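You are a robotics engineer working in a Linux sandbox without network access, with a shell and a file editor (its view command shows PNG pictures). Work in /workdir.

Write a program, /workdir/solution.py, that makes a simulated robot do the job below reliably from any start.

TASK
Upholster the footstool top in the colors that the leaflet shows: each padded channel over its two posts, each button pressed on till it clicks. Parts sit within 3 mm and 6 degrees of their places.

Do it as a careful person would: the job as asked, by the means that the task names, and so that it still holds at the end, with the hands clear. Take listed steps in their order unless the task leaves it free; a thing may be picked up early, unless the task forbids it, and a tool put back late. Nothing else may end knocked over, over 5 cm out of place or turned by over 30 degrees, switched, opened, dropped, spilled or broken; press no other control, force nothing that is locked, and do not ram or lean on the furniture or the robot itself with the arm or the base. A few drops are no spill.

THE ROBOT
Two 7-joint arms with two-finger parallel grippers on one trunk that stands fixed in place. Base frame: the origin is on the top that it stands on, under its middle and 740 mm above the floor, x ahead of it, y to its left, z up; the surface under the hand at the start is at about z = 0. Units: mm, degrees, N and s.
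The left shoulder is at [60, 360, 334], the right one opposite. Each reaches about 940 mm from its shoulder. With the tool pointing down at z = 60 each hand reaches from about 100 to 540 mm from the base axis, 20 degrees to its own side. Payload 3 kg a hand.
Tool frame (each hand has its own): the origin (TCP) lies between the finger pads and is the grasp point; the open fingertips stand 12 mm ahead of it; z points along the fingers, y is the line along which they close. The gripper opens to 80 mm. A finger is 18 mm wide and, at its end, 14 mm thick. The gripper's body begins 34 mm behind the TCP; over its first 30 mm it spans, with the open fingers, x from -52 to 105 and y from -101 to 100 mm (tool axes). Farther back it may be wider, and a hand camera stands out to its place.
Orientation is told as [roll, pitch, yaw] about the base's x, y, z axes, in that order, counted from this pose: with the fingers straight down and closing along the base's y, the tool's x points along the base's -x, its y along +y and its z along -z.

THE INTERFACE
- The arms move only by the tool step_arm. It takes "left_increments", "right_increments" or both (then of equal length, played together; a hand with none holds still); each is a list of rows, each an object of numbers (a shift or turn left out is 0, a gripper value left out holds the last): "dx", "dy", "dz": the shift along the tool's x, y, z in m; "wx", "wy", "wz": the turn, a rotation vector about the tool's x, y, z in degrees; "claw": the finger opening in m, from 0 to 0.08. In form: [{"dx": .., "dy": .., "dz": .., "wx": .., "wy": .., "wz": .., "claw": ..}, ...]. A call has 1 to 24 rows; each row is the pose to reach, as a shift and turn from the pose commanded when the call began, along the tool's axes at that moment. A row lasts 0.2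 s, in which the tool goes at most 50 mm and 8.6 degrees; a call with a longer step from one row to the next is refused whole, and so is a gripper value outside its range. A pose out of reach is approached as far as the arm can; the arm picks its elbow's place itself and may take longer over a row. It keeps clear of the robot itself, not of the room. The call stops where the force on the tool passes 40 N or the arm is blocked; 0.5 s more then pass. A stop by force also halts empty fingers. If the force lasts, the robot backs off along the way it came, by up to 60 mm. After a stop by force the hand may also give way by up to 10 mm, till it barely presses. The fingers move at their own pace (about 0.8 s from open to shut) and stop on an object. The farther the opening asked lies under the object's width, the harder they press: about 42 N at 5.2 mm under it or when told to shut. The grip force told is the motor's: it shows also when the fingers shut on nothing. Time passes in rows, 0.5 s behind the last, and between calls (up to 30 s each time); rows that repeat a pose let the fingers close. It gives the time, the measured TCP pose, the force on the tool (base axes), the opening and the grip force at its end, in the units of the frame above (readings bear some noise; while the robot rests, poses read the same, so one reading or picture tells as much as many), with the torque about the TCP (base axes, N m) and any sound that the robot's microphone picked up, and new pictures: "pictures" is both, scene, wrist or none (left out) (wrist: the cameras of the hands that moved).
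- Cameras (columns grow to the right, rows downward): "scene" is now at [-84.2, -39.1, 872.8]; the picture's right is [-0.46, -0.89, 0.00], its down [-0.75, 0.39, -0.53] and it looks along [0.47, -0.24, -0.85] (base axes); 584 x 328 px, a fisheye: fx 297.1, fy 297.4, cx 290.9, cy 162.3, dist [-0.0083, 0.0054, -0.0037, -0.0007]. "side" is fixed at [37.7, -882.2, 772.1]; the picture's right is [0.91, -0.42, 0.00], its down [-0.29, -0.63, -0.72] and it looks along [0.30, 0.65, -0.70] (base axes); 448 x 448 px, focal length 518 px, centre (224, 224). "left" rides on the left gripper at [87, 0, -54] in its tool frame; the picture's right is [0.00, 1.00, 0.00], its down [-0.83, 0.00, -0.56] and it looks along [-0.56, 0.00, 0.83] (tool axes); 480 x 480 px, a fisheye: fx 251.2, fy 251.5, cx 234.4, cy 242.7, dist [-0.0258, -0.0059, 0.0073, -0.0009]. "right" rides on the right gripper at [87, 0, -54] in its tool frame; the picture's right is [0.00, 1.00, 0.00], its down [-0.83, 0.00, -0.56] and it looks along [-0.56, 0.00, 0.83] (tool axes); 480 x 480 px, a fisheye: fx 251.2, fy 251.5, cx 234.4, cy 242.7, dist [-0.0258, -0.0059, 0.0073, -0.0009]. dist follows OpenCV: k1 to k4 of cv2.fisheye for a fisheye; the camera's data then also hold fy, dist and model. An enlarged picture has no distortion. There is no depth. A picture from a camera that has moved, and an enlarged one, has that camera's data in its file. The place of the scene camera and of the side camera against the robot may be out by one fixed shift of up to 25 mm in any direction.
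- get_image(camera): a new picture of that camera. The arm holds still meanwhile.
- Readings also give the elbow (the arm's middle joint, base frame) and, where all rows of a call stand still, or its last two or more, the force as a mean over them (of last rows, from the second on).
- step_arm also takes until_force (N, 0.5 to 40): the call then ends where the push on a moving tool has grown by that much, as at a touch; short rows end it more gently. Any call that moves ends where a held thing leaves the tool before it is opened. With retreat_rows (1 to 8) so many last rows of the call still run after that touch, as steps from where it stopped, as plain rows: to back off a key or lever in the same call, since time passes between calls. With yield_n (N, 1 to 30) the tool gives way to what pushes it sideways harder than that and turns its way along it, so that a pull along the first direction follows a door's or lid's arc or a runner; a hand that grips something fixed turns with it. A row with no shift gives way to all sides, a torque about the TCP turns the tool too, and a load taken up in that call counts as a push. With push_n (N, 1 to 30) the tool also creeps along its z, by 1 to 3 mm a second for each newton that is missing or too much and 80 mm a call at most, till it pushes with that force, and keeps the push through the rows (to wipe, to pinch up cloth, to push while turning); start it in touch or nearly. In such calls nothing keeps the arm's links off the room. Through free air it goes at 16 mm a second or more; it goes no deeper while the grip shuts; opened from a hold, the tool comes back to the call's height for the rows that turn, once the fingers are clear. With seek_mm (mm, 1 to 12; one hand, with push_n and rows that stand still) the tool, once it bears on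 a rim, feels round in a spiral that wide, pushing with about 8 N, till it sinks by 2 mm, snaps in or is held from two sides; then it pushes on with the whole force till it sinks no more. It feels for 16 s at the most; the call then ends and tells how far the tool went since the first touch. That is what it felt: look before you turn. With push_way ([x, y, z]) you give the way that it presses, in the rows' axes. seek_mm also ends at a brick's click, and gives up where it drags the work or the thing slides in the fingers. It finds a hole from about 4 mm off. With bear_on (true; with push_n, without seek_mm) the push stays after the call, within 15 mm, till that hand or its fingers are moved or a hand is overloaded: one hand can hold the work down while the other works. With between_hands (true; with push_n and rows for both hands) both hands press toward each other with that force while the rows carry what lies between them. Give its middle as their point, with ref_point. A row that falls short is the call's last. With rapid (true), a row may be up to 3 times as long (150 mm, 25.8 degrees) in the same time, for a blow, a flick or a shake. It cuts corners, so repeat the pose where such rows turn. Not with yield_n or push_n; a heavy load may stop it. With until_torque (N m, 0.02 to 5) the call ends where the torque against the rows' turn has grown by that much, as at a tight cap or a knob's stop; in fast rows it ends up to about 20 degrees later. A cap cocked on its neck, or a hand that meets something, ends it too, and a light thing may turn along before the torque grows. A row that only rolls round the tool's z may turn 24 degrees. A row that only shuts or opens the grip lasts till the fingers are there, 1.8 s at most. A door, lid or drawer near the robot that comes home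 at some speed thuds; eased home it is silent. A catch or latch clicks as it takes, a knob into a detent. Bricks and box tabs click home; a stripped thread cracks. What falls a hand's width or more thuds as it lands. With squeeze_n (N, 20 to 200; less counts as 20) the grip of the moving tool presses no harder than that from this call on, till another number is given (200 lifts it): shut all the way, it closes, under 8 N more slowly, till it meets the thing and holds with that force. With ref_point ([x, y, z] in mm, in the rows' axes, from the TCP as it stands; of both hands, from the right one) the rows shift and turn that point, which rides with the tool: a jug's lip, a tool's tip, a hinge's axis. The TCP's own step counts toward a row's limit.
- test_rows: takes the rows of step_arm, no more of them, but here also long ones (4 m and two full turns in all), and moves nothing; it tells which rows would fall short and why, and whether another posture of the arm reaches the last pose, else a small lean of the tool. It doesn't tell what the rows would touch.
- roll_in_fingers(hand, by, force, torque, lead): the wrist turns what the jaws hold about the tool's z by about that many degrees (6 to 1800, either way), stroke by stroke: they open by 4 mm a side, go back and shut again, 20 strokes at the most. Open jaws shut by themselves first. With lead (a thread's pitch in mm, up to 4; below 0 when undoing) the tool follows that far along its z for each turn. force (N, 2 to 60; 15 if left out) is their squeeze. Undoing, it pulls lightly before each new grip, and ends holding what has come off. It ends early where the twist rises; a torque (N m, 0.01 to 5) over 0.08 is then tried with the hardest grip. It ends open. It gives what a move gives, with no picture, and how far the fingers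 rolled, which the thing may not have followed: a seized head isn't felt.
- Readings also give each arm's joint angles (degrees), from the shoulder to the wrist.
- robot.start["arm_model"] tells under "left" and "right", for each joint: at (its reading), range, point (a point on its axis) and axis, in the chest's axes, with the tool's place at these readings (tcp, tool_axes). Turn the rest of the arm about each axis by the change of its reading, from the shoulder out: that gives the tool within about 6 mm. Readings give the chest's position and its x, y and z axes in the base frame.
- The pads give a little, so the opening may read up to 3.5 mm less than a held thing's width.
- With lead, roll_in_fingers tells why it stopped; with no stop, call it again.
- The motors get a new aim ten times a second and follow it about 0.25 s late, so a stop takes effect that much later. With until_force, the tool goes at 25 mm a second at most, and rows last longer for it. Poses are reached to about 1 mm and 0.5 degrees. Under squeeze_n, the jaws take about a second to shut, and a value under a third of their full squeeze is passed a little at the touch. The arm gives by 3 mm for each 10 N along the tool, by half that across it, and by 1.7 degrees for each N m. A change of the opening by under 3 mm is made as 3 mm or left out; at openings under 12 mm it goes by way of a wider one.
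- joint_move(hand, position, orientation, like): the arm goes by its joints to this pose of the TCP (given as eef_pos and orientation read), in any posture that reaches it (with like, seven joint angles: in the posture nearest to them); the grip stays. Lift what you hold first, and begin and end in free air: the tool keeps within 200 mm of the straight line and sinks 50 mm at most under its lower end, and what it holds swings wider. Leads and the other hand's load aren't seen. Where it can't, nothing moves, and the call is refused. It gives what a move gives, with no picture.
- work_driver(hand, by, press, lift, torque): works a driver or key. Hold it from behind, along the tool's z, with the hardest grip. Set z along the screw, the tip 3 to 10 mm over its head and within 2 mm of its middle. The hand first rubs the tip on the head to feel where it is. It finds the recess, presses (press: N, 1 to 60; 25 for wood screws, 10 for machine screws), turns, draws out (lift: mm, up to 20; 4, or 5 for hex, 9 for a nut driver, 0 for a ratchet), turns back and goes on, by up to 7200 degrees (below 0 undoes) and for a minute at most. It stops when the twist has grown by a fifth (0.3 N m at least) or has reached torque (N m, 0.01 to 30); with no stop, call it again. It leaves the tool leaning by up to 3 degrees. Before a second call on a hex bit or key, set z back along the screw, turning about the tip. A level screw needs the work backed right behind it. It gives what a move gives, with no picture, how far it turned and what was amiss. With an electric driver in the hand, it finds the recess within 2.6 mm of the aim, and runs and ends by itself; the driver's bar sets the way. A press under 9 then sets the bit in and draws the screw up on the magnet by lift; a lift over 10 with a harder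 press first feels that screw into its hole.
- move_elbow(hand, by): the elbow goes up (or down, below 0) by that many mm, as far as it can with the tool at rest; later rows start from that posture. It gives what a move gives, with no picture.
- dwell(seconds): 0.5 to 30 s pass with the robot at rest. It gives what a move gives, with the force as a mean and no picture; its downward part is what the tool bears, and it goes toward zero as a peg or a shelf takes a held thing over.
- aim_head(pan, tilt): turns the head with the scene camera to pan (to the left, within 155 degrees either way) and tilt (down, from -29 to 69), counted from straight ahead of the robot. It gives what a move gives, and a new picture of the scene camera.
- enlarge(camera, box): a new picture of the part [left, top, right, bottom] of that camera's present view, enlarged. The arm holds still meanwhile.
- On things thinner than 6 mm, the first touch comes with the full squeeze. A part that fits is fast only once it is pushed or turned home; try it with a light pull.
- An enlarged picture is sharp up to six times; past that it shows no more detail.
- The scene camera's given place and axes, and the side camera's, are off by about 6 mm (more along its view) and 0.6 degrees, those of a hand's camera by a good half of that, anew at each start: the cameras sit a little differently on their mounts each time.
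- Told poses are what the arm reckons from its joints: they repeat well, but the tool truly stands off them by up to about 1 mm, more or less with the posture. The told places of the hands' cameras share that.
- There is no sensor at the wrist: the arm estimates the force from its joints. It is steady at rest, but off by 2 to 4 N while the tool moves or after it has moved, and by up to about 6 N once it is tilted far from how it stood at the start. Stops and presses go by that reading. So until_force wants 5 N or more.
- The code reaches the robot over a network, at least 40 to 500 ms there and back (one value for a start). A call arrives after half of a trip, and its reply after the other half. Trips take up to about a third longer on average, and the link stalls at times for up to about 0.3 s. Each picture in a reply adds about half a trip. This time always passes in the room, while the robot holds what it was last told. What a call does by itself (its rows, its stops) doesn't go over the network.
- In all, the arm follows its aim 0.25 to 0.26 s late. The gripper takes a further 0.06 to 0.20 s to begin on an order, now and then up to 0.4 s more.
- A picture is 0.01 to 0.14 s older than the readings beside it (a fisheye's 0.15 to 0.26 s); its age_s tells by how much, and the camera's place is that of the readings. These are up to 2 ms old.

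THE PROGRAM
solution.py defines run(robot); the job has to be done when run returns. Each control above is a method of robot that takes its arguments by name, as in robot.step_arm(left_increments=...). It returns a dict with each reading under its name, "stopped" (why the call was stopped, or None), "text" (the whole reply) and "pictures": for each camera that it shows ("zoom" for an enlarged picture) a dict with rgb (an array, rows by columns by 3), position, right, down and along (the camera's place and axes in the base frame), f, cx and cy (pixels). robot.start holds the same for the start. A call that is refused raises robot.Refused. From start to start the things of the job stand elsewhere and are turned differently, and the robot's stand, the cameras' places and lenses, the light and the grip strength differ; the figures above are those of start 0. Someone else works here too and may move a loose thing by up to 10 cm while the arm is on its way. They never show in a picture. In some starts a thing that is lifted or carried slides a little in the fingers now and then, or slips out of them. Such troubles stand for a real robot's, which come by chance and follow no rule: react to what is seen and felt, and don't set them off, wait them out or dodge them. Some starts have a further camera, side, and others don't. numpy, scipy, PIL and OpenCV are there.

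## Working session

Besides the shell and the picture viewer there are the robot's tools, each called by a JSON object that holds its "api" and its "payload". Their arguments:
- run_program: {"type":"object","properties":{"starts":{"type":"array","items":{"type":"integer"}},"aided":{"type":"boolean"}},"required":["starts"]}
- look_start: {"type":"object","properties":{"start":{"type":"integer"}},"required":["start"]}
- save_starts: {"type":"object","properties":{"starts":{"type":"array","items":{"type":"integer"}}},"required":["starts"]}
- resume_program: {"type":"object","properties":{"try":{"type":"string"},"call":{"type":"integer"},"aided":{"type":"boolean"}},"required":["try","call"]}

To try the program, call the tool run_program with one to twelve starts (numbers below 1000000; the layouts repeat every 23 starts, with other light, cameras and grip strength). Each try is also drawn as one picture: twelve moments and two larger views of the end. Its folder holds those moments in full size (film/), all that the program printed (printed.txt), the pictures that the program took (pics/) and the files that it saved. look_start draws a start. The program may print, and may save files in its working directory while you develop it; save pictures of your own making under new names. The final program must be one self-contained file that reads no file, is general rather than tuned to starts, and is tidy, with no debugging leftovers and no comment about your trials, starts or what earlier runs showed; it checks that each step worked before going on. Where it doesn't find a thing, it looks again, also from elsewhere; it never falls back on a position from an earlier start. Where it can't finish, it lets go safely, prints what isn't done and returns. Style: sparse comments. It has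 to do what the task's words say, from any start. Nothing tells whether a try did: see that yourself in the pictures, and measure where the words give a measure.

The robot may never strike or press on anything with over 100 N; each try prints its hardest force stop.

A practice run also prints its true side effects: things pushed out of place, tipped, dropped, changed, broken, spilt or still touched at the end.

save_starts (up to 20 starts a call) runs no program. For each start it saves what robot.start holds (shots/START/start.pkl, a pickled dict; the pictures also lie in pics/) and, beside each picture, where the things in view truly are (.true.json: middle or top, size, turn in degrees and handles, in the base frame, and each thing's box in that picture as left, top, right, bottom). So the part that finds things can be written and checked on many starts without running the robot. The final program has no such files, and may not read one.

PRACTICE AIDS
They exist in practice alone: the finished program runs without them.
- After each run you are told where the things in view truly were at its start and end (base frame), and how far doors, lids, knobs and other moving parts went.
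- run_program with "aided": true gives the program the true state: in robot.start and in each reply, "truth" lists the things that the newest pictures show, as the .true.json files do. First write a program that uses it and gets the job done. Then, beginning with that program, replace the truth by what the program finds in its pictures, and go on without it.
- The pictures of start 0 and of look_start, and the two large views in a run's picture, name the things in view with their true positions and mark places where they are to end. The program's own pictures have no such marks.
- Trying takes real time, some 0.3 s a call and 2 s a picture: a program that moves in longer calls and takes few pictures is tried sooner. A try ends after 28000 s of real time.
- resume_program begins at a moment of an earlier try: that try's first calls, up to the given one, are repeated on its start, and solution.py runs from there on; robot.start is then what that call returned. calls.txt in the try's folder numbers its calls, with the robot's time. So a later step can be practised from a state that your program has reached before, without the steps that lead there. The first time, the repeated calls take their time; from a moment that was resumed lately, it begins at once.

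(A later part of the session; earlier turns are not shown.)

{"api": "run_program", "payload": {"starts": [137,139,140,141,142], "aided": true}}

```text
start 137: the program ran to its end; ended at 1081 s after 630 calls; force stops 1, the hardest at 40 N; side effects: none; picture: runs/029_start137/film.png
truly, at the start (base frame, mm): footstool board middle [250.0, -183.0, 25.0], turned -40.0 degrees; padded channel middle [196.0, 40.0, 16.0], turned -49.0 degrees; padded channel middle [170.0, 162.0, 16.0], turned -48.0 degrees; padded channel middle [653.0, -384.0, 16.0], turned -87.0 degrees; padded channel middle [481.0, -211.0, 16.0], turned -46.0 degrees; covered button middle [108.0, 218.0, 7.0], turned -56.0 degrees; covered button middle [74.0, 171.0, 7.0], turned 36.0 degrees; covered button middle [68.0, 52.0, 7.0], turned -49.0 degrees; covered button middle [353.0, -29.0, 7.0], turned 25.0 degrees; covered button middle [468.0, -376.0, 7.0], turned 90.0 degrees; covered button middle [569.0, -220.0, 7.0], turned 155.0 degrees; covered button middle [689.0, -231.0, 7.0], turned -17.0 degrees; covered button middle [529.0, -284.0, 7.0], turned 121.0 degrees; leaflet middle [507.0, 66.0, 133.0], turned -46.0 degrees; wiring chart middle [680.0, 256.0, 195.0], turned 135.0 degrees
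truly, at the end (base frame, mm): footstool board middle [250.0, -182.0, 25.0], turned -40.0 degrees; padded channel middle [185.0, -127.0, 30.0], turned -40.0 degrees; padded channel middle [226.0, -164.0, 30.0], turned 140.0 degrees; padded channel middle [270.0, -200.0, 30.0], turned -40.0 degrees; padded channel middle [313.0, -237.0, 30.0], turned -41.0 degrees; covered button middle [211.0, -95.0, 50.0], turned 77.0 degrees; covered button middle [157.0, -159.0, 50.0], turned -155.0 degrees; covered button middle [255.0, -132.0, 50.0], turned -104.0 degrees; covered button middle [200.0, -196.0, 50.0], turned 4.0 degrees; covered button middle [298.0, -168.0, 50.0], turned 142.0 degrees; covered button middle [243.0, -232.0, 50.0], turned 133.0 degrees; covered button middle [341.0, -205.0, 50.0], turned 29.0 degrees; covered button middle [286.0, -269.0, 50.0], turned 84.0 degrees
#101 the cream channel slipped out of the fingers
#179 the cream channel slipped out of the fingers
#624 The footstool top is upholstered.
views 116 cpu 113 MB 374

start 139: the program ran to its end; ended at 614 s after 389 calls; force stops 1, the hardest at 40 N; side effects: none; picture: runs/029_start139/film.png
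truly, at the start (base frame, mm): footstool board middle [333.0, -103.0, 25.0], turned -16.0 degrees; padded channel middle [315.0, 86.0, 16.0], turned -87.0 degrees; padded channel middle [484.0, 180.0, 16.0], turned 78.0 degrees; padded channel middle [302.0, -375.0, 16.0], turned 87.0 degrees; padded channel middle [368.0, -282.0, 16.0], turned -88.0 degrees; covered button middle [295.0, 179.0, 7.0], turned -88.0 degrees; covered button middle [234.0, 258.0, 7.0], turned -178.0 degrees; covered button middle [357.0, 293.0, 7.0], turned -20.0 degrees; covered button middle [472.0, 302.0, 7.0], turned 173.0 degrees; covered button middle [408.0, -512.0, 7.0], turned -47.0 degrees; covered button middle [470.0, -427.0, 7.0], turned 150.0 degrees; covered button middle [213.0, -524.0, 7.0], turned -101.0 degrees; covered button middle [113.0, -157.0, 7.0], turned 97.0 degrees; leaflet middle [609.0, -164.0, 133.0], turned -93.0 degrees; wiring chart middle [861.0, -100.0, 195.0], turned 90.0 degrees
truly, at the end (base frame, mm): footstool board middle [333.0, -103.0, 25.0], turned -16.0 degrees; padded channel middle [251.0, -80.0, 30.0], turned -16.0 degrees; padded channel middle [304.0, -96.0, 30.0], turned -16.0 degrees; padded channel middle [358.0, -112.0, 30.0], turned -16.0 degrees; padded channel middle [413.0, -128.0, 30.0], turned -16.0 degrees; covered button middle [239.0, -121.0, 50.0], turned -157.0 degrees; covered button middle [262.0, -40.0, 50.0], turned -68.0 degrees; covered button middle [316.0, -56.0, 50.0], turned -91.0 degrees; covered button middle [293.0, -136.0, 50.0], turned 116.0 degrees; covered button middle [371.0, -71.0, 50.0], turned 19.0 degrees; covered button middle [347.0, -152.0, 50.0], turned -161.0 degrees; covered button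 middle [402.0, -168.0, 50.0], turned 110.0 degrees; covered button middle [425.0, -87.0, 50.0], turned 128.0 degrees
#107 the grey channel is not where it was
#385 The footstool top is upholstered.
views 83 cpu 68 MB 344

start 140: the program ran to its end; ended at 669 s after 432 calls; force stops 1, the hardest at 40 N; side effects: none; picture: runs/029_start140/film.png
truly, at the start (base frame, mm): footstool board middle [351.0, -77.0, 25.0], turned -43.0 degrees; padded channel middle [213.0, 54.0, 16.0], turned -40.0 degrees; padded channel middle [121.0, 132.0, 16.0], turned -72.0 degrees; padded channel middle [574.0, -283.0, 16.0], turned 152.0 degrees; padded channel middle [725.0, -368.0, 16.0], turned 118.0 degrees; covered button middle [273.0, -193.0, 7.0], turned 137.0 degrees; covered button middle [237.0, 275.0, 7.0], turned -144.0 degrees; covered button middle [266.0, 334.0, 7.0], turned -68.0 degrees; covered button middle [50.0, 208.0, 7.0], turned -175.0 degrees; covered button middle [202.0, -229.0, 7.0], turned 167.0 degrees; covered button middle [449.0, -426.0, 7.0], turned -17.0 degrees; covered button middle [532.0, -163.0, 7.0], turned 150.0 degrees; covered button middle [679.0, -76.0, 7.0], turned 65.0 degrees; leaflet middle [498.0, 100.0, 133.0], turned -44.0 degrees; wiring chart middle [680.0, 256.0, 195.0], turned 135.0 degrees
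truly, at the end (base frame, mm): footstool board middle [350.0, -76.0, 25.0], turned -43.0 degrees; padded channel middle [287.0, -18.0, 30.0], turned -43.0 degrees; padded channel middle [329.0, -56.0, 30.0], turned 137.0 degrees; padded channel middle [370.0, -95.0, 30.0], turned 137.0 degrees; padded channel middle [412.0, -133.0, 30.0], turned 137.0 degrees; covered button middle [259.0, -49.0, 50.0], turned 138.0 degrees; covered button middle [316.0, 13.0, 50.0], turned -165.0 degrees; covered button middle [300.0, -87.0, 50.0], turned -110.0 degrees; covered button middle [357.0, -26.0, 50.0], turned -106.0 degrees; covered button middle [342.0, -126.0, 50.0], turned -170.0 degrees; covered button middle [399.0, -64.0, 50.0], turned 34.0 degrees; covered button middle [383.0, -164.0, 50.0], turned 144.0 degrees; covered button middle [440.0, -103.0, 50.0], turned 103.0 degrees
#233 the right arm would fall short
#300 the teal button is not where it was
#430 The footstool top is upholstered.
views 86 cpu 87 MB 340

start 141: the program ran to its end; ended at 1093 s after 647 calls; force stops 2, the hardest at 40 N; side effects: none; picture: runs/029_start141/film.png
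truly, at the start (base frame, mm): footstool board middle [295.0, -179.0, 25.0], turned 49.0 degrees; padded channel middle [118.0, -124.0, 16.0], turned 129.0 degrees; padded channel middle [217.0, 160.0, 16.0], turned -50.0 degrees; padded channel middle [543.0, -286.0, 16.0], turned -34.0 degrees; padded channel middle [464.0, -234.0, 16.0], turned -40.0 degrees; covered button middle [0.0, 213.0, 7.0], turned -152.0 degrees; covered button middle [264.0, 315.0, 7.0], turned 92.0 degrees; covered button middle [166.0, 227.0, 7.0], turned -62.0 degrees; covered button middle [94.0, -50.0, 7.0], turned 63.0 degrees; covered button middle [538.0, -421.0, 7.0], turned -48.0 degrees; covered button middle [340.0, -339.0, 7.0], turned 23.0 degrees; covered button middle [757.0, -287.0, 7.0], turned -5.0 degrees; covered button middle [666.0, -329.0, 7.0], turned -7.0 degrees; leaflet middle [499.0, 58.0, 133.0], turned -47.0 degrees; wiring chart middle [680.0, 256.0, 195.0], turned 135.0 degrees
truly, at the end (base frame, mm): footstool board middle [295.0, -179.0, 25.0], turned 49.0 degrees; padded channel middle [239.0, -244.0, 30.0], turned -131.0 degrees; padded channel middle [277.0, -202.0, 30.0], turned 49.0 degrees; padded channel middle [314.0, -159.0, 30.0], turned 49.0 degrees; padded channel middle [352.0, -117.0, 30.0], turned -131.0 degrees; covered button middle [271.0, -272.0, 50.0], turned 35.0 degrees; covered button middle [208.0, -216.0, 50.0], turned 141.0 degrees; covered button middle [245.0, -174.0, 50.0], turned 132.0 degrees; covered button middle [309.0, -229.0, 50.0], turned 77.0 degrees; covered button middle [346.0, -187.0, 50.0], turned -15.0 degrees; covered button middle [283.0, -131.0, 50.0], turned 84.0 degrees; covered button middle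 [320.0, -89.0, 50.0], turned 37.0 degrees; covered button middle [383.0, -144.0, 50.0], turned 20.0 degrees
#68 the teal channel slipped out of the fingers
#123 the teal channel has shifted in the fingers
#124 the teal channel slipped out of the fingers
#231 the cream channel slipped out of the fingers
#315 the cream channel slipped out of the fingers
#642 The footstool top is upholstered.
views 127 cpu 134 MB 381

start 142: the program ran to its end; ended at 763 s after 404 calls; force stops 0; side effects: none; picture: runs/029_start142/film.png
truly, at the start (base frame, mm): footstool board middle [344.0, -81.0, 25.0], turned -45.0 degrees; padded channel middle [234.0, 75.0, 16.0], turned -53.0 degrees; padded channel middle [257.0, 257.0, 16.0], turned -51.0 degrees; padded channel middle [442.0, -526.0, 16.0], turned 144.0 degrees; padded channel middle [168.0, -243.0, 16.0], turned 20.0 degrees; covered button middle [192.0, 309.0, 7.0], turned -118.0 degrees; covered button middle [75.0, 147.0, 7.0], turned -111.0 degrees; covered button middle [98.0, -113.0, 7.0], turned 141.0 degrees; covered button middle [68.0, 72.0, 7.0], turned 52.0 degrees; covered button middle [601.0, -444.0, 7.0], turned -107.0 degrees; covered button middle [501.0, -187.0, 7.0], turned 90.0 degrees; covered button middle [309.0, -334.0, 7.0], turned -180.0 degrees; covered button middle [397.0, -252.0, 7.0], turned -47.0 degrees; leaflet middle [532.0, 77.0, 133.0], turned -44.0 degrees; wiring chart middle [680.0, 256.0, 195.0], turned 135.0 degrees
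truly, at the end (base frame, mm): footstool board middle [344.0, -81.0, 25.0], turned -45.0 degrees; padded channel middle [283.0, -21.0, 30.0], turned -46.0 degrees; padded channel middle [322.0, -61.0, 30.0], turned -45.0 degrees; padded channel middle [363.0, -101.0, 30.0], turned 135.0 degrees; padded channel middle [403.0, -142.0, 30.0], turned 135.0 degrees; covered button middle [253.0, -51.0, 50.0], turned -28.0 degrees; covered button middle [313.0, 8.0, 50.0], turned -173.0 degrees; covered button middle [353.0, -32.0, 50.0], turned -158.0 degrees; covered button middle [293.0, -91.0, 50.0], turned 76.0 degrees; covered button middle [393.0, -72.0, 50.0], turned -57.0 degrees; covered button middle [333.0, -131.0, 50.0], turned 84.0 degrees; covered button middle [433.0, -112.0, 50.0], turned -145.0 degrees; covered button middle [373.0, -171.0, 50.0], turned -50.0 degrees
#404 The footstool top is upholstered.
views 82 cpu 75 MB 339
```

```bash
cd /workdir; cat build.sh; wc -l src/*.py; ls runs | tail -5
```

```text
#!/bin/sh
cd /workdir; cat src/[a-y]_*.py > solution.py
case "$1" in final) ;; "") cat dev/z_log.py >> solution.py;; *) cat "$1" dev/z_log.py >> solution.py;; esac
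python3 -c "import ast;ast.parse(open('solution.py').read())" && wc -l solution.py
   284 src/a_core.py
   253 src/a_space.py
   156 src/b_view.py
   370 src/c_find.py
   199 src/c_stray.py
   108 src/d_rig.py
   145 src/e_bench.py
   719 src/f_job.py
  2234 total
029_start137
029_start139
029_start140
029_start141
029_start142
```

```bash
cd /workdir; cat src/a_core.py src/a_space.py
```

```text
"""Upholsters the footstool top: four padded channels, then eight buttons, in the leaflet's colours."""
import itertools
import math
import re
from contextlib import suppress
from dataclasses import dataclass, replace
from functools import cache, cached_property, lru_cache

import cv2
import numpy as np
from scipy.optimize import least_squares, linear_sum_assignment
from scipy.spatial import KDTree
from scipy.spatial.transform import Rotation

# Lengths in mm. The board's x runs across the channels; its tag is on the -y side.
SLOTS = 56.5 * np.array([-1.5, -.5, .5, 1.5])
EYELETS = np.array([-42.1, 42.1])
TIP_Z = 50.
POSTS = np.array([(x, y, TIP_Z) for x in SLOTS for y in EYELETS])
SEAT_Z = {'channel': 14., 'button': 43.}
SIZE = {'channel': np.array([54., 170., 32.]), 'button': np.array([26., 26., 14.])}
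EYELET_CENTRES = np.array([(0, y, 29.1) for y in EYELETS])
FINGERTIP = 12.
OPENING = {'channel': 62., 'button': 34.}
TURNS = {'channel': (0, 180), 'button': range(0, 360, 6)}
# Steps, across and along the jaws, by which a part is felt onto its posts.
FEELS = np.array([(0, 0), (0, 1.8), (0, -1.8), (1.2, 0), (-1.2, 0), (0, 3.4), (0, -3.4)])
LEAFLET_WIDTH, LEAFLET_SLOPE, LEAFLET_LEAN = 420., 300., 30.
PANEL, PANEL_SCALE = (133.7, 69.3, 0), .484

# Link number, centre (from the right shoulder, all joints at zero), radius.
LINK_BALLS = np.array([
    (0, 0, 0, -180, 60), (0, 0, 0, -130, 62), (0, 0, -25, -75, 62), (0, 0, -30, 0, 62), (0, 0, -75, 0, 60),
    (1, 0, 30, 0, 62), (1, 0, 75, 0, 60), (1, 0, 25, 70, 60), (1, 0, 0, 125, 60), (1, 0, 0, 175, 60),
    (2, 0, 0, 220, 60), (2, 35, 25, 265, 58), (2, 82, 20, 316, 58), (2, 82, 60, 316, 58),
    (3, 82, -20, 316, 58), (3, 82, -60, 316, 58), (3, 35, -25, 370, 56), (3, 0, 0, 415, 60),
    (4, 0, 0, 475, 60), (4, 0, 45, 520, 50), (4, 0, 80, 565, 36), (4, 0, 88, 605, 36), (4, 0, 90, 645, 40),
    (4, 0, 75, 700, 58), (4, 0, 45, 700, 58),
    (5, 0, 0, 700, 54), (5, -45, 0, 690, 54), (5, -88, 0, 660, 52), (5, -88, 0, 710, 50)], float)
# Centre in the right hand's tool frame, radius. The camera and its stalk come first.
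CAMERA_BALLS = [(91, 0, -61, 16), (66, 0, -82, 12), (45, 0, -92, 12)] + [
    (x, y, z, 8) for x in (85, 98) for y in (-8, 8) for z in (-52, -70)]
HAND_BALLS = np.array(
    CAMERA_BALLS + [(0, 0, -125, 46), (0, 0, -160, 46), (0, -62, -127, 28)]
    + [(-44, y, z, 8) for y in (-8, 8) for z in (-52, -61, -70, -79)]
    + [(0, y, -56, 23) for y in np.linspace(-78, 78, 9)]
    + [(0, y, -78, 31) for y in np.linspace(-70, 70, 7)]
    + [(x, y, -46, 12) for x in (-9, 9) for y in (-89, 89)], float)
FINGER_BALLS = np.array([(-3, 7, 5, 7), (3, 7, 5, 7), (0, 7, -5, 8), (0, 13, -16, 11), (0, 18, -28, 12)], float)
PARKED = np.radians([(azimuth, -12, 0, 100, 0, 88, -60) for azimuth in (-70, -125, -25, -158)])

# Least clearance of the body, of the fingers, from the robot itself and above the table.
TRANSIT, CLOSE = np.array([11, 9, 40, 58]), np.array([0, 0, 38, 1.7])

rng = np.random.default_rng(0)


class Trouble(Exception):
    """A step did not work; it may be tried again."""


class NoRoute(Trouble):
    pass


class Slipped(Trouble):
    def __init__(self, part):
        super().__init__(f'the {part} slipped out of the fingers')
        self.part = part


def frame(position=(0, 0, 0), yaw=0., pitch=0., roll=0.):
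    T = np.eye(4)
    T[:3, :3] = Rotation.from_euler('xyz', [roll, pitch, yaw], degrees=True).as_matrix()
    T[:3, 3] = position
    return T


def motion(T):
    """A frame as its shift and its rotation vector in degrees."""
    return np.r_[T[:3, 3], Rotation.from_matrix(T[:3, :3]).as_rotvec(degrees=True)]


def motions(vectors):
    frames = np.tile(np.eye(4), (len(vectors), 1, 1))
    frames[:, :3, :3], frames[:, :3, 3] = Rotation.from_rotvec(vectors[:, 3:], degrees=True).as_matrix(), vectors[:, :3]
    return frames


DOWN = np.diag([-1., 1., -1., 1.])
inverse = np.linalg.inv


def tool(position, yaw, lean=0.):
    return frame(position, yaw, lean) @ DOWN


def shifted(T, by):
    return frame(by) @ T


def backed(T, by):
    return T @ frame((0, 0, -by))


def fingertip_depth(lean):
    """How far the fingers of a leaning tool reach below its TCP."""
    return FINGERTIP * math.cos(math.radians(lean)) + 9 * abs(math.sin(math.radians(lean)))


def apply(T, points):
    return np.asarray(points, float) @ T[:3, :3].T + T[:3, 3]


def yaw_of(T):
    return math.degrees(math.atan2(-T[0, 1], T[1, 1]))


def levelled(T):
    return frame((*T[:2, 3], 0), yaw_of(T))


def apart(A, B):
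    return float(np.linalg.norm(A[:2, 3] - B[:2, 3]))


def grid(xs, ys, z=0.):
    X, Y = np.meshgrid(xs, ys)
    return np.dstack([X, Y, np.full(X.shape, float(z))])


def block(T, centre, size, rounding=0.):
    """An upright prism with rounded corners in the frame T."""
    return inverse(T @ frame(centre)), np.array(size) / 2, rounding


def distances(blocks, points):
    """Signed distance of each point to each block; blocks along the last axis."""
    T, half, rounding = (np.array(a, np.float32) for a in zip(*blocks))
    local = points.reshape(-1, 3).astype(np.float32) @ T[:, :3, :3].transpose(2, 1, 0).reshape(3, -1)
    local = np.abs(local.reshape(-1, 3, len(T)) + T[:, :3, 3].T) - half.T
    flat = corner(local[:, 0] + rounding, local[:, 1] + rounding) - rounding
    return corner(flat, local[:, 2]).reshape(points.shape[:-1] + (len(T),))


def corner(a, b):
    return np.sqrt(np.maximum(a, 0) ** 2 + np.maximum(b, 0) ** 2) + np.minimum(np.maximum(a, b), 0)


def ball_gaps(a, ra, b, rb):
    a, ra, b, rb = (x.astype(np.float32) for x in (a, ra, b, rb))
    square = (a * a).sum(-1)[..., None] + (b * b).sum(-1)[..., None, :] - 2 * a @ np.swapaxes(b, -1, -2)
    return np.sqrt(np.maximum(square, 0)) - ra[:, None] - rb


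MAST = [block(frame(), *shape) for shape in (
    ((0, 0, 20), (104, 104, 60), 52), ((0, 0, 65), (76, 76, 40), 20), ((-27, 0, 97), (186, 60, 26), 6),
    ((-88, 0, 115), (36, 36, 24), 18), ((-110, 0, 880), (220, 220, 200), 100))] + [
    block(frame((-10, 0, 100), pitch=-12), (0, 0, 400), (50, 44, 800), 22)]
FEET = [block(frame((0, y, 0)), *shape) for shape in (
    ((60, 0, 70), (132, 132, 140), 66), ((0, 0, 45), (170, 140, 90), 40), ((60, 0, 10), (146, 146, 60), 73),
    ((-10, 0, 5), (176, 194, 30), 14)) for y in (-360, 360)]


@dataclass(eq=False)
class Part:
    kind: str
    colour: str
    pose: np.ndarray  # the middle of its underside; in the tool frame while it is held
    score: float = 1.
    rescues: int = 0

    def block(self, base=np.eye(4)):
        size = SIZE[self.kind]
        return block(base @ self.pose, (0, 0, size[2] / 2), size + 2, 13 if self.kind == 'button' else 8)

    def balls(self):
        if self.kind == 'button':
            return np.array([[*apply(self.pose, (0, 0, 10)), 14]])
        return np.c_[apply(self.pose, grid((-12, 12), np.linspace(-70, 70, 7), 16).reshape(-1, 3)), np.full(14, 17)]

    def distance(self, place):
        """How far its corners are from where they would be at that place."""
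        corners = np.array(list(itertools.product((-.5, .5), (-.5, .5), (0, 1)))) * SIZE[self.kind]
        return min(np.linalg.norm(apply(self.pose, corners) - apply(place @ frame(yaw=turn), corners), axis=1).max()
                   for turn in TURNS[self.kind])

    def __str__(self):
        return f'{self.colour} {self.kind}'


class Arm:
    def __init__(self, name, start):
        model, chest = start['arm_model'][name], np.array(start['chest position'])
        self.name, self.side = name, 1 if name == 'right' else -1
        self.at = np.radians(model['at'])
        self.low, self.high = np.radians(model['range']).T + np.radians([[4], [-4]])
        self.points = np.array(model['point']) + chest
        self.axes = np.array(model['axis']) / np.linalg.norm(model['axis'], axis=1)[:, None]
        self.cross = np.array([np.cross(np.eye(3), a) for a in self.axes])
        self.flange = frame(np.array(model['tcp']) + chest)
        self.flange[:3, :3] = Rotation.from_matrix(np.array(model['tool_axes']).T).as_matrix()
        self.link = LINK_BALLS[:, 0].astype(int)
        centres = np.c_[self.points[0] + LINK_BALLS[:, 1:4] * [1, self.side, 1], np.ones(len(self.link))]
        self.centres = inverse(self.links(np.zeros((1, 7)))[0, self.link]) @ centres[..., None]
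        self.picture = start['pictures'][name]
        self.mount = inverse(tool_reading(start, name)) @ camera_frame(self.picture)
        self.correction, self.mat = frame(), None
        self.held, self.way_out = None, []

    def links(self, q):
        turn = (q - self.at)[..., None, None]
        T = np.zeros(q.shape + (4, 4))
        T[..., :3, :3] = np.eye(3) + np.sin(turn) * self.cross + (1 - np.cos(turn)) * (self.cross @ self.cross)
        T[..., :3, 3] = self.points - (T[..., :3, :3] @ self.points[..., None])[..., 0]
        T[..., 3, 3] = 1
        for j in range(1, 7):
            T[:, j] = T[:, j - 1] @ T[:, j]
        return T

    def forward(self, q):
        return self.links(q)[:, 6] @ self.flange

    def solve(self, q, goal, steps=40):
        """Damped inverse kinematics from the seeds q; gives the angles and which of them got there."""
        q = np.clip(q, self.low, self.high)
        for _ in range(steps):
            T = self.links(q)
            now = T[:, 6] @ self.flange
            turn = Rotation.from_matrix(goal[..., :3, :3] @ now[:, :3, :3].transpose(0, 2, 1)).as_rotvec()
            error = np.c_[goal[..., :3, 3] - now[:, :3, 3], 200 * turn]
            axes = (T[..., :3, :3] @ self.axes[..., None])[..., 0]
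            pivots = (T[..., :3, :3] @ self.points[..., None])[..., 0] + T[..., :3, 3]
            J = np.concatenate([np.cross(axes, now[:, None, :3, 3] - pivots), 200 * axes], 2)
            for _ in range(2):
                step = (J @ np.linalg.solve(J.transpose(0, 2, 1) @ J + 100 * np.eye(6), error[..., None]))[..., 0]
                J = J * ~(((q <= self.low) & (step < 0)) | ((q >= self.high) & (step > 0)))[..., None]
            q = np.clip(q + step / np.maximum(1, np.abs(step).max(1, keepdims=True) / .4), self.low, self.high)
        return q, np.linalg.norm(error, axis=1) < 1

    def seeds(self, goals, count):
        """For each goal the plain elbow-up posture, then ever less usual ones."""
        away = goals[:, :2, 3] - self.points[0, :2]
        bearing = np.arctan2(away[:, 1], away[:, 0]) * self.side
        yaw = np.arctan2(-goals[:, 0, 1], goals[:, 1, 1]) * self.side
        q = np.tile(np.radians([0, 15, 0, 130, 0, 80, 0.]), (len(goals), count, 1))
        q[..., 0], q[..., 6] = bearing[:, None], (bearing - yaw)[:, None]
        spread = np.linspace(0, 1, count)[:, None] ** .5 * np.radians([50, 20, 50, 20, 130, 40, 90])
        q += spread * rng.standard_normal(q.shape)
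        q[..., 6] = (q[..., 6] + math.radians(225)) % math.tau - math.radians(225)
        return q.reshape(-1, 7)

    def strain(self, q):
        """Zero for a plain posture; grows with a swung elbow or wrist and near the ends of the joints."""
        near_end = np.maximum(0, 1 - np.minimum(q - self.low, self.high - q) / math.radians(12))
        bent = np.maximum(0, math.radians(45) - q[:, 3])
        return .5 * np.abs(q[:, 2]) + .4 * np.abs(q[:, 4]) + (near_end ** 2).sum(1) + 3 * bent

    def riding(self, opening, load=None):
        """Balls in the tool frame that cover the hand, the fingers and the load, in that order."""
        finger = FINGER_BALLS + [0, opening / 2, 0, 0]
        balls = [HAND_BALLS * [1, self.side, 1, 1], finger, finger * [1, -1, 1, 1]]
        return np.vstack(balls + ([load.balls()] if load else []))

    def balls(self, q, riding):
        """For each posture the centres of the balls on the links and on the tool; and their radii."""
        T = self.links(q)
        centres = [(T[:, self.link] @ self.centres)[..., :3, 0], carried(T[:, 6] @ self.flange, riding)]
        return np.concatenate(centres, 1), np.r_[LINK_BALLS[:, 4], riding[:, 3]]


def carried(poses, balls):
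    return balls[:, :3] @ np.swapaxes(poses[..., :3, :3], -1, -2) + poses[..., None, :3, 3]


def tool_reading(state, hand):
    roll, pitch, yaw = state[hand + '_orientation']
    return frame(state[hand + '_eef_pos'], yaw, pitch, roll) @ DOWN


def camera_frame(picture):
    T = frame(picture['position'])
    T[:3, :3] = Rotation.from_matrix(np.array([picture[k] for k in ('right', 'down', 'along')]).T).as_matrix()
    return T


@dataclass
class Way:
    """By the joints to the gate, then in straight legs by way of near to the goal."""
    cost: float
    q: np.ndarray
    gate: np.ndarray
    near: np.ndarray
    goal: np.ndarray
    spot: np.ndarray = None


class Space:
    """What one arm has to keep clear of; fingers and load may touch the work."""
    ASIDE = np.array([(0, 0, 15), (0, 0, 30), (0, 0, 50), (0, 0, 75)] + [
        (r * math.cos(a), r * math.sin(a), z) for r, z in ((25, 55), (50, 50), (50, 90), (90, 50), (140, 50))
        for a in np.arange(8) * math.tau / 8])

    def __init__(self, arm, blocks, other_balls, opening, load, work=()):
        self.arm, self.other, self.work = arm, other_balls, len(work)
        self.blocks = [*work, *blocks, *MAST, *FEET[::-1]]
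        self.riding, self.empty = arm.riding(opening, load), arm.riding(opening)

    def slacks(self, centres, radii, hand, margins):
        """Room to spare beyond each of the margins; the hand's balls begin at that number."""
        fingers = hand + len(HAND_BALLS)
        gaps, floor = distances(self.blocks, centres) - radii[:, None], centres[..., 2] - radii
        body = np.minimum(gaps.min(-1), floor)[..., :fingers].min(-1)
        tips = gaps[..., fingers:, self.work:].min((-1, -2))
        gaps[..., hand:hand + len(CAMERA_BALLS), :] += 8
        other = ball_gaps(centres, radii, *self.other).min((-1, -2)) - 4
        robot = np.minimum(gaps[..., :fingers, -4:].min((-1, -2)), other)
        return np.stack([body, tips, robot, floor.min(-1)], -1) - margins

    def hand(self, poses, margins, loaded=True):
        riding = self.riding if loaded else self.empty
        return self.slacks(carried(poses, riding), riding[:, 3], 0, margins)

    def whole(self, q, margins, loaded=True):
        centres, radii = self.arm.balls(q, self.riding if loaded else self.empty)
        elbow, wrist, hand = np.searchsorted(self.arm.link, (2, 5, 6))
        slacks = self.slacks(centres[:, elbow:], radii[elbow:], hand - elbow, margins)
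        for first, until, extra in ((wrist - 4, elbow + 1, 19), (hand, wrist - 4, 25)):
            own = ball_gaps(centres[:, first:], radii[first:], centres[:, :until], radii[:until]).min((1, 2))
            slacks[:, 2] = np.minimum(slacks[:, 2], own + extra - margins[2])
        return slacks

    def free(self, q):
        return self.whole(q, TRANSIT).min(-1)

    def solutions(self, goals, count, now):
        """Postures for the goals, some of them found from the present one; with the goal number of each."""
        index = np.repeat(np.arange(len(goals)), count)
        seeds = self.arm.seeds(goals, count)
        seeds[count - 1::count] = now
        q, good = self.arm.solve(seeds, goals[index])
        return q[good], index[good]

    def effort(self, q, now):
        return self.arm.strain(q) + .06 * np.linalg.norm(q - now, axis=1)

    def postures(self, goals, now, count=8):
        """Clear postures in free air for any of the goals, the best first; with their goal numbers."""
        q, index = self.solutions(np.array(goals), count, now) if len(goals) else (np.zeros((0, 7)), np.zeros(0))
        if len(q):
            order = np.argsort(self.effort(q, now))
            order = order[self.free(q[order]) > 1]
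            q, index = q[order], index[order]
        return q, index

    @staticmethod
    def tightness(slacks):
        cost = (np.maximum(0, 1 - slacks[..., :3] / (25, 5, 10)) ** 2 * (2.5, 1.5, 2.5)).sum(-1)
        return np.where(slacks.min(-1) < 0, np.inf, cost + 3 * np.maximum(0, 1 - slacks[..., 0] / 5))

    def gate(self, q, near):
        """From the posture q by a straight leg towards free air: the cost, the angles and the pose there."""
        def rate(on_leg, at_end, aside):
            return (self.tightness(on_leg.min(1)) / 3 + np.maximum(0, 2 - at_end).sum(-1) / 12
                    + np.linalg.norm(aside - (0, 0, 50), axis=1) / 200 + 99 * (at_end[:, 2] < -1))

        legs = np.tile(near, (len(self.ASIDE), 4, 1, 1))
        legs[..., :3, 3] += self.ASIDE[:, None] * np.array([.1, .3, .6, 1])[:, None]
        rough = rate(self.hand(legs, CLOSE), self.hand(legs[:, -1], TRANSIT), self.ASIDE)
        chosen = np.r_[0, 1, np.argsort(rough)[:8]]
        angles, good = self.arm.solve(np.tile(q, (4 * len(chosen), 1)), legs[chosen].reshape(-1, 4, 4), 14)
        cost = rate(self.whole(angles, CLOSE).reshape(-1, 4, 4), self.whole(angles[3::4], TRANSIT), self.ASIDE[chosen])
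        cost[~good.reshape(-1, 4).all(1)] = np.inf
        return cost.min(), angles[3::4][cost.argmin()], legs[chosen[cost.argmin()], -1]

    def squeeze(self, goals):
        """The cost of the hand's tightness on its last stretch to each of the goals."""
        return np.concatenate([self.tightness(np.min([self.hand(backed(some, d), CLOSE, False) for d in (0, 25)], 0))
                               for some in np.array_split(goals, 1 + len(goals) // 200)])

    def way(self, goals, now, limit, stretch):
        """The best way to any of the goals that costs less than the limit, or None."""
        best, cost = None, self.squeeze(goals)
        goals, cost = goals[cost < limit], cost[cost < limit]
        q, index = self.solutions(goals, int(np.clip(240 / len(goals), 5, 30)), now) if len(goals) else ((), ())
        if not len(q):
            return None
        cost = np.maximum(cost[index], self.tightness(self.whole(q, CLOSE, False) + 1)) + self.effort(q, now)
        order = np.argsort(cost)
        for i in order[np.sort(np.unique(index[order], return_index=True)[1])][:8]:
            if cost[i] < limit:
                near = backed(goals[index[i]], stretch)
                near[2, 3] = max(near[2, 3], goals[index[i], 2, 3] + .6 * stretch)
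                extra, angles, gate = self.gate(q[i], near)
                if cost[i] + extra < limit:
                    best, limit = Way(cost[i] + extra, angles, gate, near, goals[index[i]]), cost[i] + extra - .1
        return best

    def route(self, start, end, ease=0):
        """Joint angles to pass through from start to end, by two random trees that grow together; or None.

        The margins are less by ease.
        """
        arm, ends = self.arm, np.array([start, end])
        at_ends, spots = self.whole(ends, TRANSIT), arm.forward(ends)[:, :3, 3]

        def allowed(a, b, count):
            """Checks so many postures on each line; the margins shrink near an end that is itself tight."""
            q = np.linspace(a, b, count + 1, axis=1)[:, 1:].reshape(-1, 7)
            away = np.maximum(0, np.linalg.norm(arm.forward(q)[:, None, :3, 3] - spots, axis=-1) - 30)
            least = np.minimum((2 - ease, 2 - ease, 2 - ease / 4, 2), (at_ends - 1.5 + away[..., None] * (.05, .1, .03, .5)).min(1))
            return (self.whole(q, TRANSIT) >= least).all(1).reshape(-1, count)

        def clear(a, b):
            return all(allowed([a], [b], 2 + int(np.abs(b - a).max() / step)).all() for step in (.2, .02))

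        def shortened(path):
            for _ in range(2):
                rest, path = [q for a, b in zip(path, path[1:]) for q in ((a + b) / 2, b)], path[:1]
                while rest:
                    k = next((k for k in range(len(rest) - 1, 0, -1) if clear(path[-1], rest[k])), 0)
                    path, rest = path + [rest[k]], rest[k + 1:]
                path.reverse()
            return path[1:]

        if clear(start, end):
            return [end]
        def around(q, scale):
            """Random postures with the tool shifted, rather upward, and turned a little."""
            noise = scale * rng.standard_normal((len(q), 13))
            goals = arm.forward(q) @ motions(noise[:, :6] * (300, 300, 300, 60, 60, 60))
            goals[:, 2:3, 3] += 200 * scale
            return arm.solve(q + noise[:, 6:], goals, 4)[0]

        def loosened(q):
            """Ever longer paths that lead from the posture up and into more room."""
            paths = [[q]]
            while len(paths) < 40 and self.free(q[None])[0] < 20:
                tries = around(np.tile(q, (80, 1)), rng.choice((.015, .04), (80, 1)))
                room = .1 * arm.forward(tries)[:, 2, 3] - 6 * np.log(np.exp(-self.whole(tries, TRANSIT) / 6).sum(1))
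                best = tries[np.argsort(-room)[:6]]
                q = next(iter(best[allowed(np.tile(q, (6, 1)), best, 5).all(1)]), q)
                paths.append(paths[-1] + [q])
            return paths

        trees = loosened(start), loosened(end)
        for turn in range(240):
            paths, others = trees[turn % 2], trees[1 - turn % 2]
            nodes, far = np.array([p[-1] for p in paths]), np.array([p[-1] for p in others])
            picked = nodes[(len(nodes) * rng.random(14) ** .5).astype(int)]
            scale = rng.choice((.05, .15, .4), (14, 1))
            aims = picked + scale * rng.standard_normal((14, 7))
            aims[:8] = around(picked[:8], scale[:8])
            aims[-2:] = far[rng.integers(len(far))], np.r_[picked[-1, 0], PARKED[0, 1:]]
            nearest = np.linalg.norm(aims[:, None] - nodes, axis=-1).argmin(1)
            steps = np.clip(aims, arm.low, arm.high) - nodes[nearest]
            steps /= np.maximum(1, np.abs(steps).max(1, keepdims=True) / .35)
            share = allowed(nodes[nearest], nodes[nearest] + steps, 12).cumprod(1).mean(1)
            grown = [paths[k] + [nodes[k] + step * (s if s == 1 else .7 * s)]
                     for k, step, s in zip(nearest, steps, share) if s > .3]
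            paths += grown
            if grown:
                new = np.array([p[-1] for p in grown])
                partner = np.linalg.norm(new[:, None] - far, axis=-1).argmin(1)
                for path, k, hopeful in zip(grown, partner, allowed(new, far[partner], 7).all(1)):
                    if hopeful and clear(path[-1], far[k]):
                        return shortened((path + others[k][::-1])[::-1 if turn % 2 else 1])
        return None


def is_direct(arm, a, b):
    """Whether the tool stays near a straight line while the joints go from a to b."""
    spots = arm.forward(np.linspace(a, b, 9))[:, :3, 3]
    bulge = np.linalg.norm(spots - np.linspace(spots[0], spots[-1], 9), axis=1).max()
    sag = min(spots[0, 2], spots[-1, 2]) - spots[:, 2].min()
    return bulge < 110 and sag < 25 and np.abs(b - a).max() < 2.4


@dataclass(frozen=True)
class Grip:
    """A positive shift leaves more of the part on the camera's side; the jaws sweep it in from the side."""
    kind: str
    lean: float = 0
    shift: float = 0
    side: float = 0

    @property
    def opening(self):
        return OPENING[self.kind] + 2 * abs(self.side)

    @property
    def penalty(self):
        shift = abs(self.shift) / 50 + (self.shift < -25) if self.kind == 'channel' else abs(self.shift) / 8
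        return .6 * bool(self.lean) + abs(self.lean) / 30 + shift + abs(self.side) / 14

    @property
    def places(self):
        return self.shift >= -25 if self.kind == 'channel' else abs(self.lean) <= 20

    def load(self, colour=None, swept=True):
        z = 31 if self.kind == 'channel' else 2.7 + fingertip_depth(self.lean)
        return Part(self.kind, colour, inverse(tool((0 if swept else self.side, self.shift, z), 90, self.lean)))


GRIPS = {kind: sorted((Grip(kind, *g) for g in itertools.product(*choices)), key=lambda grip: grip.penalty)
         for kind, choices in (('channel', ((0, -10, 15, -20, 30, 40), (0, -25, 25, -50, 45, 60))),
                               ('button', ((0, -10, 10, -20, 20, -28, 30, 40, 50), (0, -4, 4), (0, -12, 12, -22, 22))))}


def pushes(leans, shifts, ahead, height):
    """Poses of the tool for sliding a part along its y, with the TCP that far ahead of the part's middle."""
    return np.array([frame((0, y, 0), turn) @ tool((shift, 0, height + fingertip_depth(lean)), 0, lean)
                     for lean, shift, y, turn in itertools.product(leans, shifts, ahead, (0, 180))])


# By opening: shut fingers push with their back, open ones with the back or the pad of one finger.
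PUSHES = {'channel': {1: pushes((0, -20, 30), [0], [-105], 12), 80: pushes((0, -20, 30), [0], [-145], 12)},
          'button': {80: pushes((0, -15, -28, -31, 25, 45), (0, -5, 5, -9, 9), (24.5, -71), 2.5)}}
SLIDE = {'channel': 90, 'button': 45}


def tool_goals(pose, load, tipped=np.eye(4)):
    """The poses of the tool that hold the load at that pose, or tipped out of it."""
    return [pose @ frame(yaw=turn) @ tipped @ inverse(load.pose) for turn in TURNS[load.kind]]


def is_parked(q):
    return np.abs(PARKED - q).max(1).min() < .1


def parking(other, spot, now):
    """Where the other arm waits during work at the spot: where it is, if that leaves room."""
    options = PARKED[np.argsort(np.abs(PARKED - now).max(1) > .1, kind='stable')]
    centres = other.balls(options, other.riding(80))[0]
    room, (elbow, forearm) = np.linalg.norm(centres[..., :2] - spot[:2], axis=-1), np.searchsorted(other.link, (2, 3))
    enough = min(300, np.linalg.norm(spot[:2] - other.points[0, :2]) - 20)
    return options[(np.minimum(room[:, forearm:].min(1), enough) + np.minimum(room[:, :elbow].min(1), 160)).argmax()]
```

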